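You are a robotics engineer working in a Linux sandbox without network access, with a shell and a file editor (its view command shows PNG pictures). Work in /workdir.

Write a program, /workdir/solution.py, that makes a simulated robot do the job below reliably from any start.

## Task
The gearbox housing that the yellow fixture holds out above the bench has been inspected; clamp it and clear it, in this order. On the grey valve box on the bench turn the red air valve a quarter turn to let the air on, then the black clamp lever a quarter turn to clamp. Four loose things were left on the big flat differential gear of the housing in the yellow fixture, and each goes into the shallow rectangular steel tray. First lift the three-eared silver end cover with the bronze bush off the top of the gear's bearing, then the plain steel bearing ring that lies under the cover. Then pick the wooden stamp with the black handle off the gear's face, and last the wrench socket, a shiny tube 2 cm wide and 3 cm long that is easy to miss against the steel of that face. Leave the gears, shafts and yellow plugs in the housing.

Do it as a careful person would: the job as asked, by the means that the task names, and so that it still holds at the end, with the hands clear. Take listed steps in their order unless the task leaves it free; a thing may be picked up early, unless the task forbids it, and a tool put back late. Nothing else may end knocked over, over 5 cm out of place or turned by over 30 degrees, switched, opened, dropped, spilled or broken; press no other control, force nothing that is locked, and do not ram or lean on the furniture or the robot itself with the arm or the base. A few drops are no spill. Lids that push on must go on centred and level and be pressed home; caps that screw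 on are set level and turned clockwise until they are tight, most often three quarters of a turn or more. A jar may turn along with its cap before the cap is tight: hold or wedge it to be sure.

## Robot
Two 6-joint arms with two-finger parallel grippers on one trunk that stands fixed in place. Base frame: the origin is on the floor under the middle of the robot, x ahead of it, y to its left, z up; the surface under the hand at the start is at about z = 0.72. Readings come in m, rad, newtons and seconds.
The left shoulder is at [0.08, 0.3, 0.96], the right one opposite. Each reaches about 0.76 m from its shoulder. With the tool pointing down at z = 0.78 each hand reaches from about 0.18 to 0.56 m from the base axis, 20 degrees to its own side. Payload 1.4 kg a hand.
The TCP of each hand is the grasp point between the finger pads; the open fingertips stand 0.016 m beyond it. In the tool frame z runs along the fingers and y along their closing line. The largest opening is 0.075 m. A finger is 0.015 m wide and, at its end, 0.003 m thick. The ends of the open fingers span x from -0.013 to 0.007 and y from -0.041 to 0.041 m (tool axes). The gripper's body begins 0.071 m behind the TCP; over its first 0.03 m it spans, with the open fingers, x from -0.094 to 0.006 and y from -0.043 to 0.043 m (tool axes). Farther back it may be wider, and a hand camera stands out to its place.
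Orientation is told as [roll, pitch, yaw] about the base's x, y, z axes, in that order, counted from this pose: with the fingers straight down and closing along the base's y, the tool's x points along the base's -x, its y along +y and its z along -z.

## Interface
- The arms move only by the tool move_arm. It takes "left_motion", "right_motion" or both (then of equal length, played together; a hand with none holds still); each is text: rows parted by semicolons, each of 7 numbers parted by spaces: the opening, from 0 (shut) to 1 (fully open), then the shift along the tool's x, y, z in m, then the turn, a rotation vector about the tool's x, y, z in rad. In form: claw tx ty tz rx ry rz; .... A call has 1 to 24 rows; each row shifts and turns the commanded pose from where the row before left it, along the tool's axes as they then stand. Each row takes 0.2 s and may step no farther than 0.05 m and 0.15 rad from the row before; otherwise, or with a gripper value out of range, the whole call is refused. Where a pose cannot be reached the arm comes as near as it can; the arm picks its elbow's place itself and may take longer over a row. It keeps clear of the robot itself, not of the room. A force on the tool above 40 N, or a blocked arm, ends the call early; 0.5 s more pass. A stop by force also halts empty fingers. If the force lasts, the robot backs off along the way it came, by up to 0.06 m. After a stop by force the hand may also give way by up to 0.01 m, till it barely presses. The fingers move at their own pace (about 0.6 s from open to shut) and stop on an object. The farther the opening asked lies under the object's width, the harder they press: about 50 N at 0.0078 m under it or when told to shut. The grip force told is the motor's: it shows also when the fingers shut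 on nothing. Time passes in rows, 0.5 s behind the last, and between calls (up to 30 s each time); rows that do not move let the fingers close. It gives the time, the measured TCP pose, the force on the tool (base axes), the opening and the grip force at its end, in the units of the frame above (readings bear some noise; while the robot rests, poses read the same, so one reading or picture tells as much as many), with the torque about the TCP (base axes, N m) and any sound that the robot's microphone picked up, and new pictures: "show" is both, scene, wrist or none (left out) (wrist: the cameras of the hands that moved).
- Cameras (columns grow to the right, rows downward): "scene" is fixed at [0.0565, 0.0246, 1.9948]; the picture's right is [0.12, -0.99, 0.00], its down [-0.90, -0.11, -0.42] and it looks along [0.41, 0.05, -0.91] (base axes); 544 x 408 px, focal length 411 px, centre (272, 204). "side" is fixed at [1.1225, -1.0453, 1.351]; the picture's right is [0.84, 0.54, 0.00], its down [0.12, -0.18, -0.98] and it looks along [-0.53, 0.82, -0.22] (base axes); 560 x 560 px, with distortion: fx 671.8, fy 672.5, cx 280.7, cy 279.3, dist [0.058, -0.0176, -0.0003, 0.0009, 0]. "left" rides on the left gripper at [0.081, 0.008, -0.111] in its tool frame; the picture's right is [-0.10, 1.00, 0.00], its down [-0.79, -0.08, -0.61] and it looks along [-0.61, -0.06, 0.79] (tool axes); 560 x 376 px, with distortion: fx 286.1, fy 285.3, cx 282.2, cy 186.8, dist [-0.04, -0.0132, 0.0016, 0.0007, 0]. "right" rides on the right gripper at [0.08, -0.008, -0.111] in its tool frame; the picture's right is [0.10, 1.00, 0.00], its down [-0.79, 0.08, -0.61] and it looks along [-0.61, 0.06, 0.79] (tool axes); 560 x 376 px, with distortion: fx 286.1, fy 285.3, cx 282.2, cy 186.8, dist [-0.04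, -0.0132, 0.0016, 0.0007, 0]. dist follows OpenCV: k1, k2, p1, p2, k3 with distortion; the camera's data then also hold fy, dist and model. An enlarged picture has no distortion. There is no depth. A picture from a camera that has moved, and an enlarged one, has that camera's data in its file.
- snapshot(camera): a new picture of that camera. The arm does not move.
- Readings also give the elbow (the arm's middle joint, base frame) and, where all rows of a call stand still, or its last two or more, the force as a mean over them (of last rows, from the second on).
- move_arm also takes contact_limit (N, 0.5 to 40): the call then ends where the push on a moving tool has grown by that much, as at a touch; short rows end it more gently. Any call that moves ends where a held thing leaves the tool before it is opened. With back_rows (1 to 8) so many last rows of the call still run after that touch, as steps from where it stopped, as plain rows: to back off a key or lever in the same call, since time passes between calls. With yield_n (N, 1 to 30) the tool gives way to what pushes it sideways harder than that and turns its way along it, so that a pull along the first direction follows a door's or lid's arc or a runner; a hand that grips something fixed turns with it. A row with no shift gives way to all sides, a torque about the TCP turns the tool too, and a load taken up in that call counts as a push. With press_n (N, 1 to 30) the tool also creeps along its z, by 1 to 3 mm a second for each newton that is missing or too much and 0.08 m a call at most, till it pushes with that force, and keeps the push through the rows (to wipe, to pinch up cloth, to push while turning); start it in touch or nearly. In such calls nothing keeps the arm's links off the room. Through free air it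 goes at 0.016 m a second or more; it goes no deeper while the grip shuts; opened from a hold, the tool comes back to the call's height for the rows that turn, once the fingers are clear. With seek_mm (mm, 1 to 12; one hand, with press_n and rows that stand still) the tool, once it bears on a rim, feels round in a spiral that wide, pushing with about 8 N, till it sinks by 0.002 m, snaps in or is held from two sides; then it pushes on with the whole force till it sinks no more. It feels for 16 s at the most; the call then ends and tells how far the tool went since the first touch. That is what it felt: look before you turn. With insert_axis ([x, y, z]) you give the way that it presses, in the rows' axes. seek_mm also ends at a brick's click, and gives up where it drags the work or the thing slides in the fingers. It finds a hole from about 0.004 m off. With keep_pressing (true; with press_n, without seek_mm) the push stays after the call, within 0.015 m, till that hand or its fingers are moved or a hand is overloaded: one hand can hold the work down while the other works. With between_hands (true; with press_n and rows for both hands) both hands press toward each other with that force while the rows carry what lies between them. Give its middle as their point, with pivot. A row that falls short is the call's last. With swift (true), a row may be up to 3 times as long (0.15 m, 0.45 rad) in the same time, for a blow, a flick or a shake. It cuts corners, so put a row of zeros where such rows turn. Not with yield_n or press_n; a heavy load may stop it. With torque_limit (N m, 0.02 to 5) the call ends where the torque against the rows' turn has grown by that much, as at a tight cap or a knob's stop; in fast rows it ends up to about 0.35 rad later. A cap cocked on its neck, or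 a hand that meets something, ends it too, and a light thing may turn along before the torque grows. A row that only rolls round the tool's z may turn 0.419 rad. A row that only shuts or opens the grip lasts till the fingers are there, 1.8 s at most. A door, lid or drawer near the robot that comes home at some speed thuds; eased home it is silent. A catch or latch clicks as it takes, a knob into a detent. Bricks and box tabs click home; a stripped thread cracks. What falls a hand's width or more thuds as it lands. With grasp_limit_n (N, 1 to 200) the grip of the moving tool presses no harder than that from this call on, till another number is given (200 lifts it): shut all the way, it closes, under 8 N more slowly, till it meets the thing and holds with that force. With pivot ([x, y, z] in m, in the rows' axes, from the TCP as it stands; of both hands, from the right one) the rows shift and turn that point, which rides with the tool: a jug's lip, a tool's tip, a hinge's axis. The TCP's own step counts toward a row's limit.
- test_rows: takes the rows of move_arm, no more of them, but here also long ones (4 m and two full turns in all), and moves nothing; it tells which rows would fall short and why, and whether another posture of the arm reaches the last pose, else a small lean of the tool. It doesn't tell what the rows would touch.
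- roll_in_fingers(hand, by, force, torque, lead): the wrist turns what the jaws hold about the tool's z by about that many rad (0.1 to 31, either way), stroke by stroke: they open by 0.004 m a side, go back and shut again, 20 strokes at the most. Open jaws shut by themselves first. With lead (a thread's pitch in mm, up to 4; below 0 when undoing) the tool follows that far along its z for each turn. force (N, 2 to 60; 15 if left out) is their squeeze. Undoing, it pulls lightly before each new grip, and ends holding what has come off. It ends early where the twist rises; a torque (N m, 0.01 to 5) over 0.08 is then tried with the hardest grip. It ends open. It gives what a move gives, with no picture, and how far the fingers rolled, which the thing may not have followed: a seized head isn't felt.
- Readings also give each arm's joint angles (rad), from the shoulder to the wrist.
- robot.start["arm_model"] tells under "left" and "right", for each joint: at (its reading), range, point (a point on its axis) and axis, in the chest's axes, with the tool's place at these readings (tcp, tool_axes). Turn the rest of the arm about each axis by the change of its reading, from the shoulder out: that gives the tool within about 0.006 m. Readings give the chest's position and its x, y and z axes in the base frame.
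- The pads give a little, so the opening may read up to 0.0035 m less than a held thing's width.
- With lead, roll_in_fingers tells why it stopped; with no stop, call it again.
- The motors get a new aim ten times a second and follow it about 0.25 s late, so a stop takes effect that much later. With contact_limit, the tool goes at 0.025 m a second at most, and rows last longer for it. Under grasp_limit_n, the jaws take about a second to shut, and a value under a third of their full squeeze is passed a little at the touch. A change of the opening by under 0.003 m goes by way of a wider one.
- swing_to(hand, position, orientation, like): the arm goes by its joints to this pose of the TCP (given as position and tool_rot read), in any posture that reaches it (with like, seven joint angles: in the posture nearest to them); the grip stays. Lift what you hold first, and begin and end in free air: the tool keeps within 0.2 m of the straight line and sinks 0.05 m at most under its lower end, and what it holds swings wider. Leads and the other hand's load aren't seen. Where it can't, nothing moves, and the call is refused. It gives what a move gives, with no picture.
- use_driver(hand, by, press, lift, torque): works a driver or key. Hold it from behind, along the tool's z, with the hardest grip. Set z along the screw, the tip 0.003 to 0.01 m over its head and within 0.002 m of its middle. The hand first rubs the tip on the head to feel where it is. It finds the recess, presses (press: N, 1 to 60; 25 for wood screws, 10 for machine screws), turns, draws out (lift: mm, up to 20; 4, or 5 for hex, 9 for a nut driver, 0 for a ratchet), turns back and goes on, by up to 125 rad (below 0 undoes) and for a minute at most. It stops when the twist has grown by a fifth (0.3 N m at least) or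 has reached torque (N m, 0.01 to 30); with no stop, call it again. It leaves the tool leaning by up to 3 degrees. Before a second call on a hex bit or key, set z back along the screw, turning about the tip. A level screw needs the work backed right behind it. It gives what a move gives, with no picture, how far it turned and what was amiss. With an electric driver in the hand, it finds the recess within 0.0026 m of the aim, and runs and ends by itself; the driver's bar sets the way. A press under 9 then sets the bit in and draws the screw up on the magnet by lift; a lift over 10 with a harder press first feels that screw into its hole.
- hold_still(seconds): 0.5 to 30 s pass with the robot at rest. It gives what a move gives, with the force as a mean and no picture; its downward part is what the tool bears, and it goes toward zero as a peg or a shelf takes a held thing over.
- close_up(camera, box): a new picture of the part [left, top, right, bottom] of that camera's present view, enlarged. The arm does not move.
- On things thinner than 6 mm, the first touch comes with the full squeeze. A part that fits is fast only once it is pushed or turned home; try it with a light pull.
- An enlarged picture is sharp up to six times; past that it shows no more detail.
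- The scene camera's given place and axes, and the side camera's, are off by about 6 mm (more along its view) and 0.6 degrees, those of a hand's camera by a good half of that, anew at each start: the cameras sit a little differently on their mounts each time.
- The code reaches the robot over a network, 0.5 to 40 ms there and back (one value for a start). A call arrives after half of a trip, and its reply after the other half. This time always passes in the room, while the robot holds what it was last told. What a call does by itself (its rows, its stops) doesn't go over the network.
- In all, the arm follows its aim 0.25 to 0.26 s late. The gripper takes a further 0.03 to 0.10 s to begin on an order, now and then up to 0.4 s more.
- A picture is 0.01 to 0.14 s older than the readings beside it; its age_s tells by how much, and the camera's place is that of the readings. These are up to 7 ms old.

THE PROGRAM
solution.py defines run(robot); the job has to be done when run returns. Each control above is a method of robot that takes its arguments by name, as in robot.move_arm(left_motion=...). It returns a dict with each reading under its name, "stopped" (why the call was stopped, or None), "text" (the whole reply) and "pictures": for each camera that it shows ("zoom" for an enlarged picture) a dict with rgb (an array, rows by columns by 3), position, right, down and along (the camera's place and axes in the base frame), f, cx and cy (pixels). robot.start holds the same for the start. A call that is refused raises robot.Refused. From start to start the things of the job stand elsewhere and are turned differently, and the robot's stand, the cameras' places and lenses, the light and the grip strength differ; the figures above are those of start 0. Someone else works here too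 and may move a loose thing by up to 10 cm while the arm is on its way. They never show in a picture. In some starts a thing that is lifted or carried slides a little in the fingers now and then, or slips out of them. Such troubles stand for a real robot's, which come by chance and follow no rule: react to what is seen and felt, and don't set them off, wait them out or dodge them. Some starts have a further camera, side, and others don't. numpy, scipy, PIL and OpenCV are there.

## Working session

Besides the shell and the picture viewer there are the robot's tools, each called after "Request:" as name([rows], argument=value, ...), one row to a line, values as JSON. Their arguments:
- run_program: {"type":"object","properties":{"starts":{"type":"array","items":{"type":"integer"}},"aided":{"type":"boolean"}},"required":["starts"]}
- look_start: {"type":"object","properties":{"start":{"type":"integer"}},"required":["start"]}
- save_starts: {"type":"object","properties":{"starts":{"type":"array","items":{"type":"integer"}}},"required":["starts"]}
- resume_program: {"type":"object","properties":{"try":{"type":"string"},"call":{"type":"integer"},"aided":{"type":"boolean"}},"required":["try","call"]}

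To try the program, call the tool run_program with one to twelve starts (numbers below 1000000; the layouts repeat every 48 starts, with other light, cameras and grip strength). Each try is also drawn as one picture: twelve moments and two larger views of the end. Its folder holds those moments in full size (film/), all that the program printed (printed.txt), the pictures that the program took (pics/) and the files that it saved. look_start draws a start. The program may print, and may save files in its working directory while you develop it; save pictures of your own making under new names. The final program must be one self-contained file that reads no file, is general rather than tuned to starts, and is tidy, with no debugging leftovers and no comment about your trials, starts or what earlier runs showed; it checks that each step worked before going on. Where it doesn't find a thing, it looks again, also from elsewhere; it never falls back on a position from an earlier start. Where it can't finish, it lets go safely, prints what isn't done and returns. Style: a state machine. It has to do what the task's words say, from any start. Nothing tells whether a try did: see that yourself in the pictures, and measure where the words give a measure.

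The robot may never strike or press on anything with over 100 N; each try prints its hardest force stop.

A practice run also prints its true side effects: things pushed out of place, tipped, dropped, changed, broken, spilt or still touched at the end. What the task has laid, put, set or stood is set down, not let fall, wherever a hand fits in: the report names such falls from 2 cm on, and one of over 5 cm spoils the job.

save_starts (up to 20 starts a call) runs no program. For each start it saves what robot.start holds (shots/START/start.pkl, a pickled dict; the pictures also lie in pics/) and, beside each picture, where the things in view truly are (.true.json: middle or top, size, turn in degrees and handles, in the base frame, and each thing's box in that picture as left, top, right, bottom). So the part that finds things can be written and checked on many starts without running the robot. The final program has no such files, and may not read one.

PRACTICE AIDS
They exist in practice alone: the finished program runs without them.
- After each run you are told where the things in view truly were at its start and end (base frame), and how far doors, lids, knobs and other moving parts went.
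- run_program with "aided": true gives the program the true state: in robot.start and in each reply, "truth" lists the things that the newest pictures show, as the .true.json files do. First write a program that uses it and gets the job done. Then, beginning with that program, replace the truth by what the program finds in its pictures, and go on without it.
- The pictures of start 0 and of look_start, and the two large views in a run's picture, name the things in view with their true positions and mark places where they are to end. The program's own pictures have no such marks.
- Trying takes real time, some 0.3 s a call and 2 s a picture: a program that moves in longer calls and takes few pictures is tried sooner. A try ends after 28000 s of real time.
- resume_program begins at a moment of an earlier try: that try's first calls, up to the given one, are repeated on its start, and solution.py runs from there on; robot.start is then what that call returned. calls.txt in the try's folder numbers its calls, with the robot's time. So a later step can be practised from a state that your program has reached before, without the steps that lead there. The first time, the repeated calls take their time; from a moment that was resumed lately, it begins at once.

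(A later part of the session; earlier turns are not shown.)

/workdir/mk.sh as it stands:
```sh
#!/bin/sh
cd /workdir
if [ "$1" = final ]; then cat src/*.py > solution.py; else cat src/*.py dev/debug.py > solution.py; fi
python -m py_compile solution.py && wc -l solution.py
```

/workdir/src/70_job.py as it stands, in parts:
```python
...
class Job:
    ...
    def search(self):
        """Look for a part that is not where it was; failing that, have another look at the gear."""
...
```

Request:
run_program(starts=[2010], aided=true)

```text
start 2010: the program ran to its end; ended at 542 s after 333 calls; force stops 0; side effects: none; picture: runs/075_start2010/film.png
truly, at the start (base frame, m): red air valve middle [0.63, -0.146, 0.794], turned to 0.0 degrees (shut 0.0, open 90.0); black clamp lever middle [0.646, -0.255, 0.794], turned to 90.0 degrees (shut 0.0, open 90.0); bearing end cover middle [0.68, 0.246, 1.227], turned -90.0 degrees; steel drip tray middle [0.408, -0.075, 0.732], turned 56.0 degrees; bearing outer ring middle [0.677, 0.249, 1.209], turned -90.0 degrees; inspection stamp middle [0.608, 0.208, 1.195], turned -59.0 degrees; socket middle [0.615, 0.29, 1.175], turned -90.0 degrees; taper roller bearing middle [0.61, 0.31, 0.735], turned -90.0 degrees; taper roller bearing middle [0.61, 0.23, 0.735], turned -60.0 degrees; taper roller bearing middle [0.61, 0.15, 0.735], turned -30.0 degrees; blue parts tray middle [0.66, 0.19, 0.729], turned -90.0 degrees; taper roller bearing middle [0.61, 0.07, 0.735], turned 0.0 degrees; differential gear middle [0.677, 0.249, 1.111], turned -39.0 degrees; plugs drawer middle [0.436, -0.07, 0.597], slid to 0.0 (shut 0.0, open 0.36); short-pinion output shaft middle [0.732, 0.135, 1.082],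 turned -22.0 degrees; gauge plunger middle [0.69, -0.63, 0.801], slid to -0.0 (shut 0.0, open 0.037)
truly, at the end (base frame, m): red air valve middle [0.646, -0.13, 0.794], turned to 90.0 degrees (shut 0.0, open 90.0); black clamp lever middle [0.63, -0.271, 0.794], turned to -0.0 degrees (shut 0.0, open 90.0); bearing end cover middle [0.437, -0.113, 0.734], turned -119.0 degrees; steel drip tray middle [0.408, -0.075, 0.732], turned 56.0 degrees; bearing outer ring middle [0.39, -0.032, 0.732], turned -151.0 degrees; inspection stamp middle [0.33, -0.071, 0.758], turned -92.0 degrees; socket middle [0.47, -0.047, 0.738], turned -148.0 degrees; differential gear middle [0.677, 0.249, 1.111], turned -39.0 degrees; taper roller bearing middle [0.61, 0.15, 0.735], turned -30.0 degrees; blue parts tray middle [0.66, 0.19, 0.729], turned -90.0 degrees; short-pinion output shaft middle [0.732, 0.135, 1.082], turned -22.0 degrees; taper roller bearing middle [0.61, 0.07, 0.735], turned 0.0 degrees; gearbox housing middle [0.756, 0.218, 1.061], turned -39.0 degrees; wide-gear output shaft middle [0.808, 0.261, 1.079], turned -5.0 degrees; bolts drawer middle [0.436, -0.57, 0.597], slid to 0.0 (shut 0.0, open 0.36); input shaft middle [0.836, 0.173, 1.125], turned 12.0 degrees
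truly, parts that move: red air valve turns from 0 (shut) to 90 (open) degrees: 0 at the start, 0 to 90 on the way, 90 at the end; black clamp lever turns from 0 (shut) to 90 (open) degrees: 90 at the start, -0 to 90 on the way, -0 at the end; plugs drawer slides from 0 (shut) to 360 (open) mm: 0 at the start, 0 to 0 on the way, 0 at the end; gauge plunger slides from 0 (shut) to 37 (open) mm: -0 at the start, -0 to -0 on the way, -0 at the end; bronze bush slides from 0 (shut) to 11 (open) mm: 0 at the start, 0 to 0 on the way, 0 at the end; bolts drawer slides from 0 (shut) to 360 (open) mm: 0 at the start, 0 to 0 on the way, 0 at the end; yellow clamp jaw slides from -3 (shut) to 40 (open) mm: 0.7 at the start, 0.7 to 0.7 on the way, 0.7 at the end
Setback: the fingers did not get the bearing ring.
Setback: the left arm stopped in row 8 (left hand): the held thing left the tool; the commanded pose is now the measured one.
All done.
[542.2] END real 483
```

```bash
cd /workdir; ./mk.sh final; cmp solution.py dev/final_074.py; awk '/STATE view_gear socket/,/STATE carry socket/' runs/075_start2010/log.txt | cut -c1-210 | head -40; python3 - <<'E'
import cv2, numpy as np
d='runs/074_start2010/pics/'
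cv2.imwrite('/tmp/s.png',np.hstack([cv2.imread(d+n+'_left.png')[::-1,::-1][100:] for n in ('320','324','327')]))
E
```

```text
1786 solution.py
[459.7] STATE view_gear socket real 420
[466.2]   move [ 446.4  276.1 1270. ] dip 30 miss [-0.9  0.8  1. ] lag [ 0.7 -0.5 -2.2] w 41.6 elbow 0.845
[466.2]   odd_spot [ 619.9  311.2 1161. ] 2.36
[466.2]   register gear 82 e 0.43 off [  1.2   9.8 -13. ] [-0.8  4.6  1. ] change [ 1.3 -1.6 -0.2] [ 0.  -0.2 -0. ] q [-1.2  0.9  1.1  2.6 -0.4 -1.5] [1.5 1.4 8.3]
[469.5]   move [ 517.1  309.  1272.6] dip 20 miss [ 4.2  0.1 -1.5] lag [ 4.9 -0.9 -3.5] w 41.6 elbow 0.941
[469.5]   register gear 83 e 0.45 off [  0.4  11.5 -15.4] [-0.7  4.6  1. ] change [-1.9  0.5  0.5] [ 0.1  0.  -0.2] q [-1.3  0.8  1.   2.9 -0.6 -1.3] [0.7 2.1 8.3]
[469.5] STATE choose_grip socket real 426
[469.5]   plan_grip socket slide 0 [ 617.9  312.9 1182.7] heading -41 dip 16 merit 25.7 room 5.6 gap 13.2 q [-0.21, 0.58, 0.72, 0.65, 0.68, -0.34]
[469.5] STATE approach socket real 433
[479.8]   move [ 557.4  365.2 1271.7] dip 16 miss [-8.7 -0.8  8.1] lag [-0.   0.3  0.1] w 41.6 elbow 0.482
[481.6]   move [ 576.3  348.8 1211.9] dip 16 miss [-1.  -2.8  1.2] lag [-1.  -2.4  1.5] w 41.6 elbow 0.625
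[481.6]   register gear 84 e 0.53 off [ -0.2  11.4 -13. ] [ 0.5  1.7 -2.4] change [ 1.9 -1.  -2.1] [ 0.2 -0.3  0.5] q [-1.2  1.   1.   2.2 -0.8 -1.5] [0.7 1.2 5.9]
[481.6]   seek socket [85] at [ 620.3  315.8 1161. ] yaw 0 moved [0.4 4.6 0. ] e 0.23 t 0.00
[484.9]   move [ 592.2  335.1 1211.9] dip 16 miss [ 1.7  0.1 -6.2] lag [ 1.  -2.3 -5. ] w 41.6 elbow 0.489
[484.9]   register gear 86 e 0.44 off [ -1.1  10.9 -15.6] [ 1.3  1.6 -2.9] change [-1.7 -0.9 -2. ] [ 0.7 -0.4 -0.7] q [-1.4  1.3  0.7  2.2 -1.8 -0.9] [-0.6  1.2  4. ]
[484.9]   seek socket [87] at [ 619.   315.5 1161. ] yaw 0 moved [-0.9  4.3  0. ] e 0.35 t 0.00
[484.9]   plan_grip socket slide 0 [ 617.9  312.9 1182.7] heading -41 dip 16 merit 25.4 room 5.6 gap 13.2 q [-0.21, 0.6, 0.65, 0.7, 0.7, -0.35]
[484.9] STATE close_in socket real 442
[488.2]   move [ 606.1  323.1 1192.6] dip 15 miss [-0.9  0.2  5.5] lag [-0.6 -2.2  2.5] w 41.6 elbow 0.689
[491.1]   aim [ 606.1  323.1 1192.6] from [-0.9  0.2  5.5] to [-3.7  2.8  2.2] dip 13.8 F [-0.9 -0.8 -2.9]
[492.2]   move [ 619.8  311.3 1187.6] dip 15 miss [  5.    2.2 -13.8] lag [ 3.3 -1.6 -6.5] w 41.6 elbow 0.677
[496.3]   aim [ 617.9  312.9 1182.7] from [  3.2   3.8 -18.8] to [ 2.2 -4.2  0.1] dip 17.0 F [9.1 2.  7.1]
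[497.7]   jaws 0.2 0.0228 F [-5.  -1.2  0.2]
[498.8]   jaws 0.0 0.0228 F [-4.7 -1.1 -0.5]
[498.8] STATE lift socket real 450
[500.3]   move [ 609.   319.9 1206.6] dip 17 miss [-0.7  1.7  5.5] lag [ 0.3 -0.1  3. ] w 22.8 elbow 0.442
[504.6]   move [ 446.4  276.1 1270. ] dip 17 miss [-3.4 -1.9 -2.9] lag [-2.9 -1.9 -0.1] w 22.8 elbow 1.279
[504.6] STATE carry socket real 455
```

View /tmp/s.png

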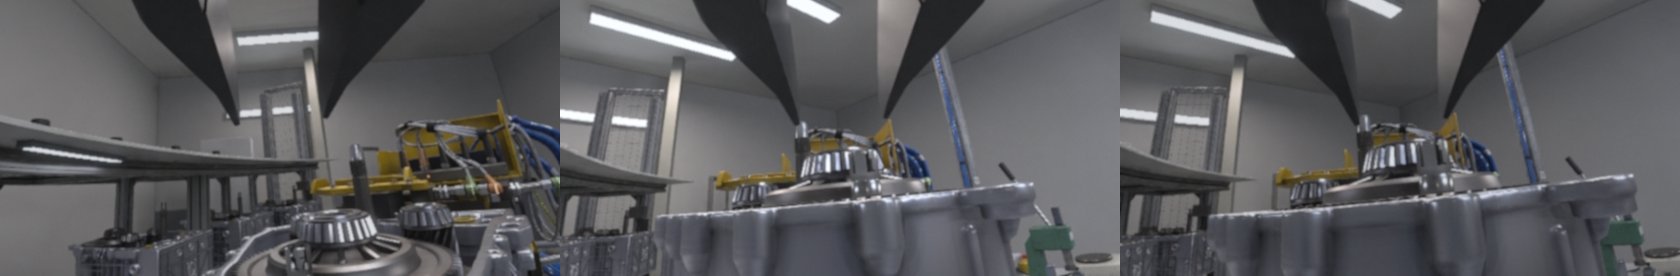

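```bash
cd /workdir; cat > dev/so1.py <<'E'
import glob,re,numpy as np
rows=[]
num=lambda s:np.array([float(x) for x in s.split()])
for f in sorted(glob.glob('/workdir/runs/0[5-9]*/log.txt')):
    on=False;hd=None
    for l in open(f):
        if 'plan_grip socket' in l: hd=re.search(r'heading (\S+) dip (\S+)',l).groups()
        if 'STATE' in l:
            if on: rows.append((round(x/50)*50,int(hd[0]),int(hd[1]),np.abs(np.array(E)).max(0),np.array(E)[-1],'lift' in l,f[14:27]))
            on='close_in socket' in l; E=[]
        elif on:
            for m in re.finditer(r'(?:miss|from|to) \[([^\]]*)\]',l):
                e=num(m[1]); h=np.radians(float(hd[0])); E.append([e[0]*np.cos(h)+e[1]*np.sin(h),-e[0]*np.sin(h)+e[1]*np.cos(h),e[2]])
            m=re.search(r'aim \[([^\]]*)\]',l)
            if m: x=num(m[1])[0]-15
import collections
G=collections.defaultdict(list)
for r in rows: G[r[0],round(r[1]/15)*15].append(r)
np.set_printoptions(precision=1,suppress=True)
for k in sorted(G):
    g=G[k]; print(k,len(g),'dip',np.mean([r[2] for r in g]).round(),'mean max err',np.mean([r[3] for r in g],0),'worst',np.max([r[3] for r in g],0),'final',np.abs([r[4] for r in g]).max(0),'failed',[r[6] for r in g if not r[5]])
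E
python3 dev/so1.py; sed -n 1,59p src/50_cell.py
```

```text
(500, -30) 6 dip 20.0 mean max err [2.7 1.3 4.8] worst [4.3 1.8 5.7] final [2.1 1.6 3.2] failed []
(500, 0) 1 dip 30.0 mean max err [4.6 0.5 5.3] worst [4.6 0.5 5.3] final [0.8 0.  0.4] failed []
(550, -45) 1 dip 20.0 mean max err [1.7 1.9 5.8] worst [1.7 1.9 5.8] final [0.  0.3 0.3] failed []
(550, -30) 17 dip 20.0 mean max err [2.2 1.5 5. ] worst [3.1 3.  7.4] final [2.6 1.5 1.7] failed []
(550, 0) 6 dip 30.0 mean max err [3.1 0.7 4.4] worst [5.3 1.3 6.2] final [2.4 0.7 1.9] failed []
(550, 15) 3 dip 29.0 mean max err [3.6 0.5 5.3] worst [4.6 0.5 7.8] final [2.9 0.5 2.5] failed []
(600, -45) 1 dip 16.0 mean max err [ 4.6  5.  18.8] worst [ 4.6  5.  18.8] final [4.4 1.7 0.1] failed []
(600, -30) 30 dip 19.0 mean max err [3.1 1.8 6.7] worst [ 5.6  4.5 15.7] final [4.9 1.9 5. ] failed []
(600, 0) 6 dip 25.0 mean max err [3.9 0.9 6.8] worst [5.8 2.  8.3] final [2.5 1.4 1. ] failed []
(600, 15) 2 dip 22.0 mean max err [3.9 0.6 8.7] worst [5.2 1.  8.8] final [2.7 0.3 1.1] failed []


# ---------------------------------------------------------------- where things are

SURE = 0.45  # the likeness from which a fallen part is taken to be itself


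class Pinch(NamedTuple):
    """A place to hold a fallen part by, in millimetres about its axis, which recurs every so many degrees."""
    radius: float
    z: float
    width: float
    closing: tuple = (1, 0, 0)  # the line of the jaws: outward, round the axis, along it
    every: int = 15

    def opening(self):
        return min(self.width / 1000 + 0.024, FULL_OPENING)


@dataclass(eq=False)
class Part:
    """A loose thing to be cleared. Lengths are in metres."""
    name: str
    shape: list
    tips: float          # height of the fingertips above its foot, to take it off the gear
    past: float          # how far they must be past its middle, or the jaws squeeze it out
    opening: float       # of the jaws as they come in for that
    widths: tuple        # least and most between the jaws when they hold it so
    corner: tuple        # of the tray that it goes to
    runs_on: float       # ahead of the fingers, as it swings flat there
    rests: list          # the ways that it can lie after a fall, each a tilt and a twist in degrees
    leans: list          # and, roughly, lean on something
    pinches: list
    sag: float = 0.0     # of the stretched arm under its weight
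    place: str = 'gear'  # or 'astray', 'tray'
    thing: Thing = None  # as it was last seen
    stood: Thing = None  # as it last stood on the gear
    missed: list = field(default_factory=list)     # headings from which taking or laying it failed
    searches: list = field(default_factory=list)   # whether each found it
    ruled_out: list = field(default_factory=list)  # what was mistaken for it, or could not be got at


class Cell:
    """What the cameras have shown of the work place."""

    def __init__(self, robot, hands):
        self.robot, self.hands = robot, hands
        self.cover = Part('end cover', COVER, 0.019, 0.004, 0.045, (0.028, 0.033), (1, 1), 0.008,
                          [(0, 0), (180, 0), (138, 22), (138, 98)], list(product((22, 48, 158), (0, 60))),
                          [Pinch(0, 25, 29), Pinch(0, 14, 54), Pinch(25, 4, 20), Pinch(24, 9.5, 19, (0, 0, 1)),
                           Pinch(41, 4, 18, (0, 1, 0), 120)], 0.02)
        self.ring = Part('bearing ring', RING, -0.003, 0.0, 0.075, (0.063, 0.071), (-1, -1), 0.007,
                         [(0, 0), (180, 0)], [(22, 0), (158, 0)],
                         [Pinch(30, 8, 9), Pinch(0, 8, 68.6)], 0.012)
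        self.stamp = Part('stamp', STAMP, 0.041, 0.003, 0.050, (0.010, 0.028), (1, -1), -0.004,
                          [(0, 0), (103, 0), (91, 90)], [(25, 0), (25, 90), (65, 0), (65, 90), (115, 90)],
                          [Pinch(0, 57, 26), Pinch(0, 31, 14)])
        self.socket = Part('socket', SOCKET, 0.011, 0.004, 0.042, (0.016, 0.031), (-1, 1), 0.0,
                           [(0, 0), (85, 0)], [],
```

```bash
cd /workdir && cmp solution.py dev/final_074.py && echo same && wc -l src/* && ls runs | tail -20
```

```text
same
  214 src/10_geometry.py
   68 src/20_shapes.py
  242 src/30_vision.py
  306 src/40_arm.py
  242 src/50_cell.py
  267 src/60_ways.py
  447 src/70_job.py
 1786 total
072_start2029
072_start2033
072_start2037
072_start2041
072_start2045
073_start2027
073_start2029
074_start2002
074_start2006
074_start2010
074_start2014
074_start2018
074_start2022
074_start2026
074_start2030
074_start2034
074_start2038
074_start2042
074_start2046
075_start2010
```

```bash
cd /workdir && cat src/70_job*
```

```text
# ---------------------------------------------------------------- the job

class Lever(NamedTuple):
    name: str
    sense: int   # 1 if it is turned anticlockwise, -1 if clockwise
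    stop: float  # where it points when turned, in degrees from the valve box's x axis


LEVERS = [Lever('red air valve', 1, 0), Lever('black clamp lever', -1, -90)]
MOST_TRIES = 8


class Job:
    """A state machine: each state does one step, checks it, and returns the next state."""

    def __init__(self, robot):
        self.robot = robot
        self.hands = [Hand(robot, 'left'), Hand(robot, 'right')]
        self.cell = Cell(robot, self.hands)
        self.hand = self.ways = self.grip = None
        self.turned = 0
        self.tries = 0  # of the present state, for the present lever or part

    def run(self):
        state, visits = self.survey, collections.Counter()
        while state:
            step = state.__name__, self.turned, self.cell.next_part()
            visits[step] = self.tries = visits[step] + 1
            try:
                state = state() if self.tries <= MOST_TRIES else self.give_up()
            except (Trouble, self.robot.Refused) as trouble:
                print('Setback: %s.' % trouble)
                state = self.recover
        left = [*LEVERS[self.turned:], *(part for part in self.cell.parts if part.place != 'tray')]
        print('Not done: the %s.' % ', the '.join(step.name for step in left) if left else 'All done.')

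    # ---- states: finding the work

    def survey(self):
        cell = self.cell
        for name, find in (('valve box', cell.find_box), ('gear', cell.find_gear), ('tray', cell.find_tray)):
            if not any(map(find, cell.views())):
                raise Trouble('the %s is not in sight' % name)
        self.hand, picker = (min(self.hands, key=lambda hand: np.linalg.norm(hand.chain.shoulder - at))
                             for at in (cell.box.world(BLACK_PIVOT / 2), cell.gear.at))
        self.ways = Ways(cell, picker)
        return self.view_levers

    def look_again(self):
        """Swing the hands aside, outward and inward by turns, for new views."""
        for hand in self.hands:
            heading = hand.outward * (35 if self.tries % 2 else -25)
            hand.travel(Pose(hand.chain.shoulder + level(heading) * 0.23 - UP * 0.05, attitude(heading, 85)))
        self.cell.overview()
        return self.survey

    def resume(self):
        """Go on with what is left."""
        part = self.cell.next_part()
        if self.turned < len(LEVERS):
            return self.view_levers
        if part is None:
            return self.withdraw
        if self.hand.laden:
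            return self.carry
        return self.view_gear if part.place == 'gear' else self.search

    # ---- states: the levers

    def view_levers(self):
        """See how far the lever that is next has been turned."""
        hand, cell, (name, _, stop) = self.hand, self.cell, LEVERS[self.turned]
        hand.site, hand.claw = 'levers', 0.0
        middle = cell.box.world(BLACK_PIVOT / 2)
        heading = hand.heading_to(middle) + 8 * (self.tries // 3) * (-1) ** self.tries
        hand.travel(hand.steepest(middle - level(heading) * 0.08 + UP * 0.115, heading, range(62, 41, -4)), lead=0.0)
        view = hand.register([cell.box])
        home = Thing(cell.levers[self.turned].shape, cell.levers[self.turned].at, cell.box.yaw + stop)
        (handle,), fit = seek(view, [home], 0.0, 95)
        if fit.tint < 0.3:
            raise Trouble('the %s is not in sight' % name)
        cell.levers[self.turned] = handle
        if abs(wrap(handle.yaw - home.yaw)) < 1 + self.tries:
            self.turned += 1
        return self.turn_lever if self.turned < len(LEVERS) else self.leave_levers

    def turn_lever(self):
        """Push the next lever round to its stop with the shut fingers."""
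        hand, handle, (_, sense, stop) = self.hand, self.cell.levers[self.turned], LEVERS[self.turned]
        home = Thing(handle.shape, handle.at, self.cell.box.yaw + stop)
        heading = hand.heading_to(handle.at)
        axes = hand.steepest(handle.at + level(heading) * 0.05 + UP * 0.05, heading, range(66, 45, -4)).axes
        angles = handle.yaw + sense * np.arange(-60, sense * wrap(home.yaw - handle.yaw) + 10, 2)
        arc = np.array([handle.at + level(angle) * 0.046 + UP * 0.009 - axes[:, 2] * 0.013 for angle in angles])
        first = max(np.argmax(hand.clearance(arc, axes, 0.0, [handle]) < 0.010) - 1, 0)
        last = first + np.argmax(hand.clearance(arc[first:], axes, 0.0, [home]) < 0.0) + 3
        hand.stroke([Pose(at, axes) for at in arc[first:last + 1]])
        return self.view_levers

    def leave_levers(self):
        """Hand over to the arm that is nearer to the gear."""
        hand, self.hand = self.hand, self.ways.hand
        hand.site, hand.claw = None, 1.0
        if hand is not self.hand:
            heading = hand.outward * 50
            hand.travel(Pose(hand.chain.shoulder + level(heading) * 0.3 + UP * 0.02, attitude(heading, 80)))
        return self.view_bench

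    # ---- states: taking a part off the gear

    def view_bench(self):
        """Note how the bench looks, so that a part that falls on it will stand out."""
        for _ in self.overviews():
            self.cell.keep_backdrop()
        return self.meet_tray

    def meet_tray(self):
        """Learn the hand's error at the tray while nothing in the fingers blocks its view."""
        self.view_tray(*self.ways.downward())
        return self.resume

    def view_gear(self):
        """Rise before the housing and find the parts that are still on the gear."""
        hand, cell, part = self.hand, self.cell, self.cell.next_part()
        hand.site, hand.claw = 'gear', part.opening / FULL_OPENING
        hand.travel(*self.ways.upward())
        cell.overview()
        above = cell.close_up(cell.gear.at, 0.13)
        bare = (cell.cover, cell.stamp) if part is cell.cover else cell.parts
        seen = [other for other in bare if other.place == 'gear' and cell.find_on_gear(other, above)]
        view = self.register_gear()
        if part not in seen and not cell.find_on_gear(part, view):
            return self.search
        hand.travel(self.ways.over_gear(part, self.tries))
        self.register_gear()
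        return self.choose_grip

    def choose_grip(self):
        self.grip = self.ways.plan_grip(self.cell.next_part())
        return self.draw_nearer if self.grip.pull else self.approach

    def draw_nearer(self):
        """Slide the cover a little towards the robot, so that the hand can take it with its camera off the housing."""
        hand, grip = self.hand, self.grip
        hand.claw = grip.opening / FULL_OPENING
        hand.travel(hand.pose().moved(0.04), entry(grip.pose))
        for back in (0.06, 0.035):
            hand.follow([grip.pose.backed(back)], back / 4)
            self.register_gear()
        self.reach_in()
        hand.creep(grip.pose.moved(grip.pull + 0.003), lead=0.0)
        hand.open_to(grip.opening)
        hand.creep(grip.pose.backed(0.05))
        hand.travel(entry(grip.pose))
        grip.part.thing = grip.part.stood = grip.part.thing.shifted(-level(grip.pose.heading()) * grip.pull)
        return self.view_gear

    def approach(self):
        """Come near in stages, with the camera above the housing's rim, and look at each."""
        hand, cell, part = self.hand, self.cell, self.grip.part
        hand.claw = self.grip.opening / FULL_OPENING
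        hand.travel(hovering(self.grip.pose, 0.08))
        for back in (0.055, 0.034):
            pose = self.grip.pose.moved(back, back * SLOPE)
            hand.follow([pose.moved(up=max(FACE_Z + 0.004 - pose.point(hand.mount.at)[2], 0))], back / 4)
            _, fit = seek(self.register_gear(), [part.thing], 0.002, 0, [cell.gear, *cell.things_on('gear', part)], 500)
            if part is not cell.socket and fit.edges < 0.17:
                part.thing = None if self.grip.slide else part.thing
                raise Trouble('the %s is not where it was' % part.name)
            headings = [pose.heading() + swing for swing in (-2, 0, 2)]
            self.grip = best(self.ways.grips(part, headings, self.grip.slide)) or self.grip
        return self.close_in

    def close_in(self):
        """Slide the open fingers round the part, a little high, lower them, and shut them."""
        hand, part, goal = self.hand, self.grip.part, self.grip.pose
        ahead, high = level(goal.heading()), goal.tipped(1.3)
        hand.creep(high.moved(0.018, 0.005))
        hand.aim(high.moved(0.018, 0.005).at)
        for _ in range(3):
            if (high.at - hand.pose().at) @ ahead > 0.003:
                hand.creep(high)
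        hand.aim(goal.at)
        miss, beyond = hand.pose().at - goal.at, (goal.point(FINGERTIP) - part.thing.at) @ ahead
        self.shut(beyond + miss @ ahead > part.past and np.linalg.norm(np.cross(miss, ahead)) < 0.007)
        return self.slide_aside if self.grip.slide else self.lift

    def slide_aside(self):
        """Take the stamp round the gear's face in short steps, for as long as the hand keeps to its way."""
        hand, stamp, centre, start = self.hand, self.cell.stamp, self.cell.gear.at, self.hand.pose()
        for angle in np.linspace(0, self.grip.slide, abs(self.grip.slide) // 8 + 1)[1:]:
            goal = start.swung(centre, angle)
            hand.creep(goal)
            if np.linalg.norm(hand.pose().at - goal.at) > 0.008:
                break
        hand.aim(goal.at)
        hand.open_to(self.grip.opening)
        hand.creep(hand.pose().moved(0.05, 0.03))
        stamp.thing = stamp.thing.swung(centre, angle)
        return self.view_gear

    def lift(self):
        """The joints give way under the load, so it takes some goes until the part is free.

        To pass over the stamp, a cover or ring goes higher if it has sunk off its seat or the arm is yet to sag."""
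        hand, part, start = self.hand, self.grip.part, self.hand.pose()
        hand.laden, part.place = True, 'astray'
        for _ in range(4):
            if hand.pose().at[2] < start.at[2] + 0.013:
                hand.creep(start.moved(0.007, 0.022), lead=0.045)
        if hand.site == 'gear':
            sunk = max(FACE_Z + SEAT - part.thing.footprint()[0][2], 0)
            extra = sunk + max(part.sag - hand.sag(), 0) if part in (self.cell.cover, self.cell.ring) else 0.0
            way = [start.moved(back, up + extra) for back, up in ((0.007, 0.022), (0.04, 0.047), (0.11, 0.07))]
            hand.travel(*way, self.ways.before_gear(COLUMN[-1]), lead=0.04)
        else:
            hand.travel(entry(start))
        self.check_hold()
        return self.carry if hand.site == 'gear' else self.lay_down

    # ---- states: into the tray

    def carry(self):
        """Find the tray anew."""
        self.hand.anchor()
        if not any(map(self.cell.find_tray, self.overviews())):
            raise Trouble('the tray is not in sight')
        return self.lay_down

    def lay_down(self):
        """Go straight over the part's place if the tray will be in view from there, and else by way of a wider view."""
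        hand, tray, way = self.hand, self.cell.tray, self.ways.downward()
        hand.site = 'tray'
        place, laid = self.ways.plan_place(self.grip, tray)
        above = place.moved(up=0.08)
        if self.tries > 2:
            self.grip.part.missed.append(place.heading())
        if self.tries > 1 or hand.share_in_view(above, tray.hull()) < 0.3:
            self.view_tray(*way)
            way = []
        hand.travel(*way, above)
        self.check_hold()
        if hand.share_in_view(hand.pose(), tray.hull()) > 0.2:
            self.register_tray()
        try:
            self.set_down(place)
        except Trouble:
            self.grip.part.missed.append(place.heading())
            raise
        self.grip.part.thing = laid
        return self.check_laid

    def check_laid(self):
        """Look into the tray with the fingers open and, in case they hide the part, with them shut."""
        cell, part = self.cell, self.grip.part
        for claw in (1.0, 0.0):
            self.hand.claw = claw
            (thing,), fit = seek(self.view_tray(), [part.thing], 0.013, 30, cell.things_on('tray'), 6000)
            if fit.edges > 0.36 and cell.in_tray(thing):
                part.thing, part.place = thing, 'tray'
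                break
        return self.resume

    def withdraw(self):
        self.hand.site, self.hand.claw = None, 1.0
        self.hand.travel(*self.ways.downward())

    # ---- states: after a setback

    def recover(self):
        if self.hand is None:
            return self.look_again
        self.back_out()
        return self.resume

    def search(self):
        """Look for a part that is not where it was; failing that, have another look at the gear."""
        cell, part = self.cell, self.cell.next_part()
        found = len(part.searches) < 5 and cell.find_fallen(part, self.likely_spots(part))
        part.searches.append(found)
        if found:
            return self.view_astray if part.place == 'astray' else self.resume
        if part.searches.count(False) > 1:
            return self.give_up
        part.place, part.thing = 'gear', part.stood
        return self.view_gear

    def view_astray(self):
        """Look at a fallen part from near, and decide how to pinch it unless it has landed in the tray."""
        hand, part = self.hand, self.cell.next_part()
        hand.claw, high = 1.0, part.thing.at[2] > HIGH_UP
        if high:
            hand.site = 'gear'
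            hand.travel(*self.ways.upward())
            self.register_gear()
        else:
            self.view_tray(*self.ways.downward())
        try:
            if high:
                hand.travel(self.ways.over_gear(part, self.tries))
            else:
                hand.travel(*self.ways.downward(), self.ways.over_bench(part.thing))
                spot = np.r_[part.thing.footprint()[0][:2], BENCH_Z]
                part.thing = self.cell.recognise(hand.look(), part, spot, 0.025)[0] or part.thing
            self.track(part, *((0.01, 8, 0.015, 0.25) if high else (0.02, 8, 0.006, 0.33)))
            if self.cell.in_tray(part.thing):
                part.place = 'tray'
                return self.resume
            self.grip = self.ways.plan_pinch(part)
        except Trouble:
            part.ruled_out.append(part.thing)
            raise
        return self.pinch

    def pinch(self):
        """Come at a fallen part along the fingers, mending the aim from the hand's pictures, and shut them."""
        hand, part, goal = self.hand, self.grip.part, self.grip.pose
        hand.claw = self.grip.opening / FULL_OPENING
        hand.travel(entry(goal))
        for back in (0.07, 0.04):
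            hand.follow([goal.backed(back)], back / 4)
            goal = Pose(goal.at + self.track(part, back / 6, 0, back / 15, 0.25), goal.axes)
        self.grip = self.grip._replace(pose=goal)
        self.reach_in()
        return self.lift

    def give_up(self):
        """Back out, and set what the hand holds down on the bench before the housing."""
        with contextlib.suppress(Trouble, self.robot.Refused):
            if self.hand:
                self.back_out()
            if self.hand and self.hand.laden:
                way = self.ways.downward()
                self.hand.travel(*way)
                self.set_down(self.ways.plan_place(self.grip, Thing(TRAY, np.r_[way[-1].at[:2], BENCH_Z]))[0])

    # ---- what the states share

    def overviews(self):
        """New overviews, with the raised arm swung farther out of the way for each."""
        for pose in self.ways.lookouts():
            way = [*self.ways.upward()[:-1], pose]
            if np.linalg.norm(pose.at - self.hand.pose().at) > 0.06:
                self.hand.travel(*way)
            yield self.cell.overview()

    def likely_spots(self, part):
        """Where a part may have got to, each with a reach. A lying socket is too like the gear to be told on it."""
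        cell = self.cell
        for view in self.overviews():
            cell.find_tray(view)
            yield from ((spot, 0.03) for spot in islice(cell.changes(part), 4))
        if part.thing and part.thing.at[2] < HIGH_UP:
            yield np.r_[part.thing.footprint()[0][:2], BENCH_Z], 0.04
        if part is not cell.socket:
            yield cell.gear.at, 0.09

    def register_gear(self):
        cell = self.cell
        small = cell.things_on('gear', cell.cover, cell.ring, cell.stamp)
        return self.hand.register([cell.gear, *cell.things_on('gear', cell.socket)], small)

    def register_tray(self):
        view = self.hand.register([self.cell.tray, self.cell.box, *self.cell.levers])
        if seek(view, [self.cell.tray], 0.002, samples=500)[1].edges < 0.17:
            del self.hand.beliefs['tray']
            raise Trouble('the tray is not where it was')
        return view

    def view_tray(self, *way):
        self.hand.site = 'tray'
        self.hand.travel(*way, self.ways.over_bench(self.cell.tray))
        return self.register_tray()

    def track(self, part, reach, swing, rise, least):
        """Find a fallen part again in the hand's picture. Gives how far it is from where it was thought to be."""
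        before, others = part.thing.at, [self.cell.gear, *self.cell.things_on('gear')]
        (part.thing,), fit = seek(self.hand.look(), [part.thing], reach, swing, others, 20000, rise=rise)
        if fit.edges < least:
            raise Trouble('the %s is not where it was' % part.name)
        return part.thing.at - before

    def holding(self):
        """Whether the jaws are as wide as the grip should have them, or hold anything at all in the air."""
        width, (least, most) = self.hand.width(), self.grip.widths
        aloft = np.linalg.norm(self.hand.pose().at - self.grip.pose.at) > 0.02
        return least < width < most or aloft and width > EMPTY

    def check_hold(self):
        if not self.holding():
            raise Trouble('the %s has left the fingers' % self.grip.part.name)

    def reach_in(self):
        """Go the last of the way to the grip along the fingers, and shut them."""
        hand, goal = self.hand, self.grip.pose
        for pose in (goal.backed(0.025), goal.backed(0.01), goal):
            hand.creep(pose)
            hand.aim(pose.at)
            if np.linalg.norm(hand.pose().at - pose.at) > 0.012:
                break
        self.shut(np.linalg.norm(hand.pose().at - goal.at) < 0.009)

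    def shut(self, arrived):
        """At first only far enough to feel the part, so that one that gives way is not flung off."""
        for width in (self.grip.widths[0] - 0.001, 0.0):
            if arrived:
                self.hand.open_to(width)
            if not (arrived and self.holding()):
                self.grip.part.missed.append(self.grip.pose.heading())
                raise Trouble('the fingers did not get the %s' % self.grip.part.name)

    def set_down(self, place):
        """Lower the held part until its edge is down, let it swing flat in a light grip, and let go."""
        hand, grip = self.hand, self.grip
        tilt = angles_of(place.axes)[1] - angles_of(grip.pose.axes)[1]
        edge = grip.part.thing.footprint()[1] * abs(math.sin(math.radians(tilt)))
        for height in (0.06, edge + 0.028, edge):
            hand.creep(place.moved(up=height))
        with contextlib.suppress(Trouble):
            hand.creep(place.moved(up=-0.006), lead=0.0, grasp_limit_n=6)
        hand.laden = False
        hand.open_to(grip.opening)
        off, clear = way_from(place)
        hand.creep(off, lead=0.0)
        hand.travel(clear)

    def back_out(self):
        """Let go of anything but a lifted part, and draw the hand into free air."""
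        hand = self.hand
        if hand.laden:
            hand.open_to(0.0)
            hand.laden = self.holding()
        if not hand.laden and self.grip and EMPTY < hand.width() < self.grip.opening - 0.003:
            hand.open_to(self.grip.opening)
        pose = hand.pose()
        if pose.at[2] > HIGH_UP and np.linalg.norm((pose.at - self.cell.gear.at)[:2]) < 0.15:
            hand.creep(pose.moved(0.02, 0.012), pose.moved(0.08, 0.045), lead=0.0)
        elif pose.at[2] < BENCH_Z + 0.13:
            hand.creep(pose.backed(0.03).moved(up=0.05), lead=0.0)
        elif not self.ways.off_housing(pose):
            hand.creep(pose.moved(0.04), lead=0.0)


def run(robot):
    Job(robot).run()
```

```bash
cd /workdir && cat src/60_ways.py
```

```text
# ---------------------------------------------------------------- ways for the hand that clears the gear

SLOPE = 0.4  # of the way down to a part on the gear
HOLDS = np.array([(11, 0), (8, 1.5), (8, 3), (5, 3), (4, 0)]) / 1000  # of the fingertips: past a part's middle, raised
COLUMN = (0.99, 1.1, 1.27)  # heights of the stops in the free column of air between the robot and the housing


class Grip(NamedTuple):
    part: Part
    pose: Pose
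    opening: float
    widths: tuple
    merit: float
    slide: float = 0  # degrees round the gear's axis, for a part that is to be slid aside and not lifted
    pull: float = 0   # metres, for one that is to be drawn nearer


def best(grips):
    return max(grips, key=lambda grip: grip.merit, default=None)


def tips_at(point, heading, dip, beyond):
    """The pose with the fingertips at the height of a point, and so far beyond it."""
    axes = attitude(heading, dip)
    return Pose(point + level(heading) * beyond - axes @ FINGERTIP, axes)


def way_to(pose):
    """Places of the TCP as it comes down to a grip on the gear."""
    return np.array([pose.moved(back, back * SLOPE).at for back in (0, 0.012, 0.024, 0.04, 0.06)])


def way_from(pose):
    """Poses that draw the open fingers off a part that they have set down."""
    return pose.backed(0.02).moved(up=0.032), pose.moved(0.02, 0.08)


def hovering(pose, back):
    """Drawn back from a grip, at a height where the fingers pass over everything on the gear."""
    return pose.moved(back, FACE_Z + 0.1 - pose.point(FINGERTIP)[2])


def entry(pose):
    """Where the way to a pinch begins."""
    return pose.backed(0.08).moved(up=0.05)


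def way_in(pose):
    """Places of the TCP on that way."""
    return np.array([pose.backed(back).at for back in (0.005, 0.015, 0.04, 0.08)] + [entry(pose).at])


def shunned(part, heading):
    return sum(0.005 * math.exp(-((heading - missed) / 12) ** 2) for missed in part.missed)


class Ways:
    """Chooses poses that the arm reaches and that keep the hand clear of things."""

    def __init__(self, cell, hand):
        self.cell, self.hand = cell, hand
        self.corners = np.sign(level(hand.heading_to(cell.tray.at)) @ cell.tray.axes)[:2]

    def off_housing(self, *poses):
        return self.cell.fixed(BULGES).distance(np.array([pose.point(KNUCKLE) for pose in poses])).min() > 0.065

    def feasible(self, *poses):
        return self.off_housing(*poses) and self.hand.reaches(*poses)

    def before_gear(self, z):
        """A stop in the column. A laden hand keeps its dip as well as it can, so that the part stays level."""
        hand, heading = self.hand, self.hand.heading_to(self.cell.gear.at)
        at = self.cell.gear.at - level(heading) * np.interp(z, [1.15, 1.27], [0.26, 0.23])
        dip = np.interp(z, [0.93, 1.27], [60, 30])
        if hand.laden:
            dip = np.clip(angles_of(hand.pose().axes)[1], np.interp(z, COLUMN[:2], [26, 10]), 60)
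        return hand.steepest(np.r_[at[:2], z], heading, dip + np.array([0, -4, 6, -8, 12, *range(-12, -70, -4)]))

    def upward(self):
        return [self.before_gear(z) for z in COLUMN if z > min(self.hand.pose().at[2] - 0.03, COLUMN[1])]

    def downward(self):
        return [self.before_gear(z) for z in COLUMN[::-1] if z < max(self.hand.pose().at[2] + 0.08, COLUMN[1])]

    def lookouts(self):
        """Raised poses in which the arm hides different parts of the bench."""
        top, hand = self.before_gear(COLUMN[-1]), self.hand
        poses = [top.swung(hand.chain.shoulder, -hand.outward * swing) for swing in (30, 55)]
        return [top] + [pose for pose in poses if abs(pose.heading()) < 80 and hand.reaches(pose)]

    def over_gear(self, part, tries):
        """A pose near a part on the gear; with each try it is farther back, where the camera sees more of the gear."""
        hand, at, back = self.hand, part.thing.at, min(0.07 + 0.02 * tries, 0.17)
        poses = [hovering(tips_at(at, hand.heading_to(at), dip, 0.0), back) for dip in (20, 16, 12, 8, 4)]
        return next((pose for pose in poses if hand.reaches(pose.moved(back=-0.02))), poses[-1])

    def over_bench(self, thing):
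        """A pose that shows the hand's camera much of a thing on the bench, and keeps a held part well over it."""
        hand, foot, hull, poses = self.hand, thing.footprint()[0], thing.hull(), []
        present = angles_of(hand.pose().axes)[1]
        for back, swing, dip in product((0.1, 0.06, 0.02, -0.04, -0.08), range(-60, 61, 20), range(46, 89, 6)):
            heading = hand.heading_to(foot) + swing
            pose = Pose(foot - level(heading) * back + UP * 0.16, attitude(heading, dip))
            cost = 0.015 * abs(dip - present) + 4 * abs(back) if hand.laden else 0.004 * abs(dip - 70)
            poses.append((hand.share_in_view(pose, hull) - cost - 0.003 * abs(swing), pose))
        for _, pose in sorted(poses, key=lambda pair: -pair[0]):
            if hand.clearance(*pose, FULL_OPENING, [TRUNK, self.cell.fixed(BULGES)]) > 0.025 and self.feasible(pose):
                return pose
        raise Trouble('the %s hand cannot get over that part of the bench' % hand.side)

    def grips(self, part, headings=None, slide=0, ignored=None):
        """Ways to hold a part that stands on the gear, and to slide it some degrees round the gear's axis.

        Their merit is in the room round the fingers and the camera, a deep hold, and a bent elbow."""
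        hand, cell, point = self.hand, self.cell, part.thing.at + UP * part.tips
        straight = hand.heading_to(point)
        loose, housing = [cell.fixed(GEAR), *cell.things_on('gear', part, ignored)], [cell.fixed(BULGES)]
        holds = HOLDS[HOLDS[:, 0] > part.past + 0.0035]
        for heading, (beyond, above) in product(headings or straight + np.arange(-54, 55, 3), holds):
            for dip in (*range(1, 6), *range(6, 31, 2)):
                pose = tips_at(point + UP * above, heading, dip, beyond)
                ends = [pose.swung(cell.gear.at, angle) for angle in {0, slide}]
                solved = [hand.solve(end) for end in ends]
                if not all(reached for _, reached in solved):
                    break
                room, gap = (min(hand.clearance(way_to(end), end.axes, part.opening, things).min() for end in ends)
                             for things in (loose, housing))
                if room > 0.0 and gap > -0.008:
                    stretch = max(0.7 - min(angles[2] for angles, _ in solved), 0)
                    merit = (min(room, 0.006) + min(3 * gap - 0.004, gap, 0.008) + beyond - above / 2
                             + 2e-4 * min(dip, 20) - 0.12 * stretch ** 2 - 5e-5 * abs(heading - straight))
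                    yield Grip(part, pose, part.opening, part.widths, merit - shunned(part, heading), slide)

    def plan_slide(self, part, least):
        """A grip that slides the stamp to where it leaves a part a grip of more than some merit, or None."""
        hand, stamp, centre = self.hand, self.cell.stamp, self.cell.gear.at
        free, merits = sorted(self.grips(part, ignored=stamp), key=lambda grip: -grip.merit)[:250], {}
        obstacles = [self.cell.fixed(HOUSING), *self.cell.things_on('gear', stamp, part)]
        for sense in (1, -1):
            for angle in sense * np.arange(8, 81, 8):
                slid = stamp.thing.swung(centre, angle)
                if min(thing.distance(slid.hull() + UP * 0.01).min() for thing in obstacles) < 0.006:
                    break
                rooms = [hand.clearance(way_to(grip.pose), grip.pose.axes, grip.opening, [slid]).min() for grip in free]
                merits[angle] = max([-1.0] + [grip.merit + min(room - 0.012, 0) for grip, room in zip(free, rooms)])
        for angle in sorted(merits, key=lambda angle: 1e-4 * abs(angle) - merits[angle]):
            grip = merits[angle] > least and best(self.grips(stamp, slide=angle))
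            if grip and grip.merit > 0.018:
                return grip
        return None

    def plan_pull(self, cover):
        """A pinch of the cover's nearest ear from above and below, to draw it a little nearer on the ring, or None."""
        hand, cell, ring, grips = self.hand, self.cell, self.cell.ring.thing, []
        ahead, opening, backs = level(hand.heading_to(ring.at)), 0.026, np.arange(0.011, 0.0185, 0.0005)
        pull = 0.013 + (cover.thing.at - ring.at) @ ahead
        ear = min((cover.thing.world(np.r_[at, 4] / 1000) for at in EARS.values()), key=ahead.dot)
        near = [cell.fixed(GEAR + BULGES), *cell.things_on('gear', cover, cell.ring)]
        for swing, roll in product(range(-30, 31, 5), (90, -90)):
            heading = bearing(cover.thing.at - ear) + swing
            axes = attitude(heading, 2) @ spin(roll)
            free = hand.clearance(ear - np.outer(backs, axes[:, 2]), axes, opening, [ring]) > 0.0
            pose = Pose(ear, axes).backed(backs[free.argmax()])
            room = hand.clearance(way_in(pose), axes, opening, near).min()
            if pull > 0.008 and free.any() and room > 0.002 and hand.reaches(pose, entry(pose)):
                merit = min(room, 0.007) - backs[free.argmax()] - 5e-5 * abs(swing) - shunned(cover, heading) / 3
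                grips.append(Grip(cover, pose, opening, (0.005, 0.013), merit, pull=pull))
        return best(grips)

    def plan_grip(self, part):
        """The best grip for a part on the gear; or, where that is cramped, one that makes more room first."""
        cell, grip = self.cell, best(self.grips(part))
        merit = grip.merit if grip else -0.002
        if part is cell.cover and merit < 0.02:
            grip = self.plan_pull(part) or grip
        if part is cell.ring and cell.stamp.thing and merit < 0.016:
            grip = self.plan_slide(part, merit + 0.002) or grip
        if not grip:
            raise Trouble('there is no room to take the %s' % part.name)
        return grip

    def pinch_poses(self, thing, pinch, dips):
        """Poses with the pads at a pinch and the fingers clear of what the thing lies on, and what each costs."""
        hand, lifts = self.hand, np.arange(0, 0.0085, 0.001)
        straight, ground = hand.heading_to(thing.at), Thing([Solid((-50, 1), 60)], thing.footprint()[0])
        for twist, dip in product(range(0, 360, pinch.every), dips):
            point = thing.world((level(twist) * pinch.radius + UP * pinch.z) / 1000)
            across = thing.axes @ spin(twist) @ pinch.closing
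            across *= math.copysign(1, across @ level(straight + 90))
            heading, roll = bearing(across) - 90, math.degrees(math.atan2(across[2], np.linalg.norm(across[:2])))
            axes = attitude(heading, dip, roll)
            places = point - axes @ PAD + UP * lifts[:, None]
            free = np.minimum(hand.clearance(places, axes, pinch.width / 1000 + 0.003, [thing, ground]),
                              hand.clearance(places, axes, pinch.opening(), [ground])) > -0.001
            if abs(roll) < 50 and free.any():
                cost = 1e-4 * abs(roll) + 4e-5 * abs(wrap(heading - straight))
                cost += 0.3 * lifts[free.argmax()] + 3e-5 * abs(dip - np.mean(dips))
                yield Pose(places[free.argmax()], axes), cost

    def plan_pinch(self, part):
        """The way to take up a fallen part, as it lies, that leaves the most room round the hand."""
        hand, cell, grips = self.hand, self.cell, []
        if part.thing.at[2] > HIGH_UP:
            dips, margin, near = range(0, 41, 5), -0.006, [cell.fixed(GEAR), *cell.things_on('gear')]
        else:
            dips, margin = range(48, 91, 6), 0.01
            near = [cell.fixed(BLUE_TRAY), Thing(TRAY_WALLS, cell.tray.at, cell.tray.yaw), cell.box, *cell.levers,
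                    *cell.things_on('tray')]
        for rank, pinch in enumerate(part.pinches):
            width, opening = pinch.width / 1000, pinch.opening()
            for pose, cost in self.pinch_poses(part.thing, pinch, dips):
                if self.feasible(pose, entry(pose)):
                    way = way_in(pose)
                    room = min(hand.clearance(way, pose.axes, opening, [part.thing, *near]).min(),
                               hand.clearance(way, pose.axes, opening, [TRUNK, cell.fixed(BULGES)]).min() - margin)
                    if room > 0.001:
                        merit = min(room, 0.008) - cost - 0.002 * rank - shunned(part, pose.heading())
                        grips.append(Grip(part, pose, opening, (max(width - 0.008, EMPTY), width + 0.008), merit))
        if not grips:
            raise Trouble('there is no room to take up the %s' % part.name)
        return best(grips)

    def spots_for(self, part, tray, bounds):
        """The best spots for a part in a tray, and their merits: towards its corner, with room left for the rest."""
        spots = np.array([(x, y, 4) for x in range(-60, 61, 6) for y in range(-80, 81, 8)]) / 1000
        bias, spots = 0.06 * spots[:, :2] @ (self.corners * part.corner), tray.world(spots)
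        room = np.min([thing.distance(spots + UP * 0.005) for thing in bounds], axis=0)
        room[TRUNK.distance(spots + UP * 0.12) < 0.065] = -1
        apart, size = np.linalg.norm(spots[:, None] - spots, axis=2), part.thing.footprint()[1]
        free, least = np.minimum(room, apart - size), np.minimum(room - size, 0.008)
        for other in (thing.footprint()[1] for thing in self.cell.things_on('gear')):
            then = np.argmax(np.minimum(free - other, 0.008) + 0.06 * apart, axis=1)
            least = np.minimum(least, free[np.arange(len(spots)), then] - other)
            free = np.minimum(free, apart[then] - other)
        merits = np.minimum(room - size, 0.01) + 2 * least + bias
        top = np.argsort(-merits)[:40]
        return spots[top], merits[top]

    def plan_place(self, grip, tray):
        """A pose that sets a held part down in a tray, and the part as it will then lie."""
        hand, cell, part = self.hand, self.cell, grip.part
        foot, (held, steep, roll) = part.thing.footprint()[0], angles_of(grip.pose.axes)
        tips = grip.pose.point(FINGERTIP) - foot - level(held) * part.runs_on * (part.thing is part.stood)
        tips[2] = max(tips[2] - 0.001, 0.002)
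        laid = cell.things_on('tray')
        bounds = [Thing(TRAY_WALLS, tray.at, tray.yaw), *(thing.plinth(12) for thing in laid)]
        (spots, merits), plans = self.spots_for(part, tray, bounds), []
        steady = 20 if part is cell.socket else 36  # the tilt from which it still settles on its foot
        for swing, dip in product(range(-90, 91, 15), range(28, 89, 4)):
            heading = hand.heading_to(tray.at) + swing
            axes = attitude(heading, dip, roll)
            places = spots + spin(heading - held) @ tips - axes @ FINGERTIP
            gaps = hand.clearance(places, axes, grip.opening, [*bounds, *laid, cell.box, *cell.levers])
            for first, up in product((Pose(places[0], axes), hand.as_read(Pose(places[0], axes))), (0.0, 0.08)):
                raised = places - places[0] + first.at + UP * up
                gaps = np.minimum(gaps, hand.clearance(raised, first.axes, grip.opening, [TRUNK]) - 0.004)
            most = min(places[0, 2] + (axes @ hand.mount.at)[2] - 0.018 - BENCH_Z, 0.008)
            tilt = abs(dip - steep)
            cost = max(2e-4 * tilt, 2e-3 * (tilt - steady)) + 5e-5 * abs(swing) + 3 * shunned(part, heading)
            scores = merits + np.minimum(gaps, most) - cost
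            plans += [(score, Pose(at, axes), heading, spot) for score, at, spot in zip(scores, places, spots)]
        for _, pose, heading, spot in sorted(plans, key=lambda plan: -plan[0])[:2000]:
            if self.feasible(*way_from(pose), pose.moved(up=0.08), pose):
                return pose, part.thing.swung(foot, heading - held).shifted(spot - foot)
        raise Trouble('the tray is out of reach')
```

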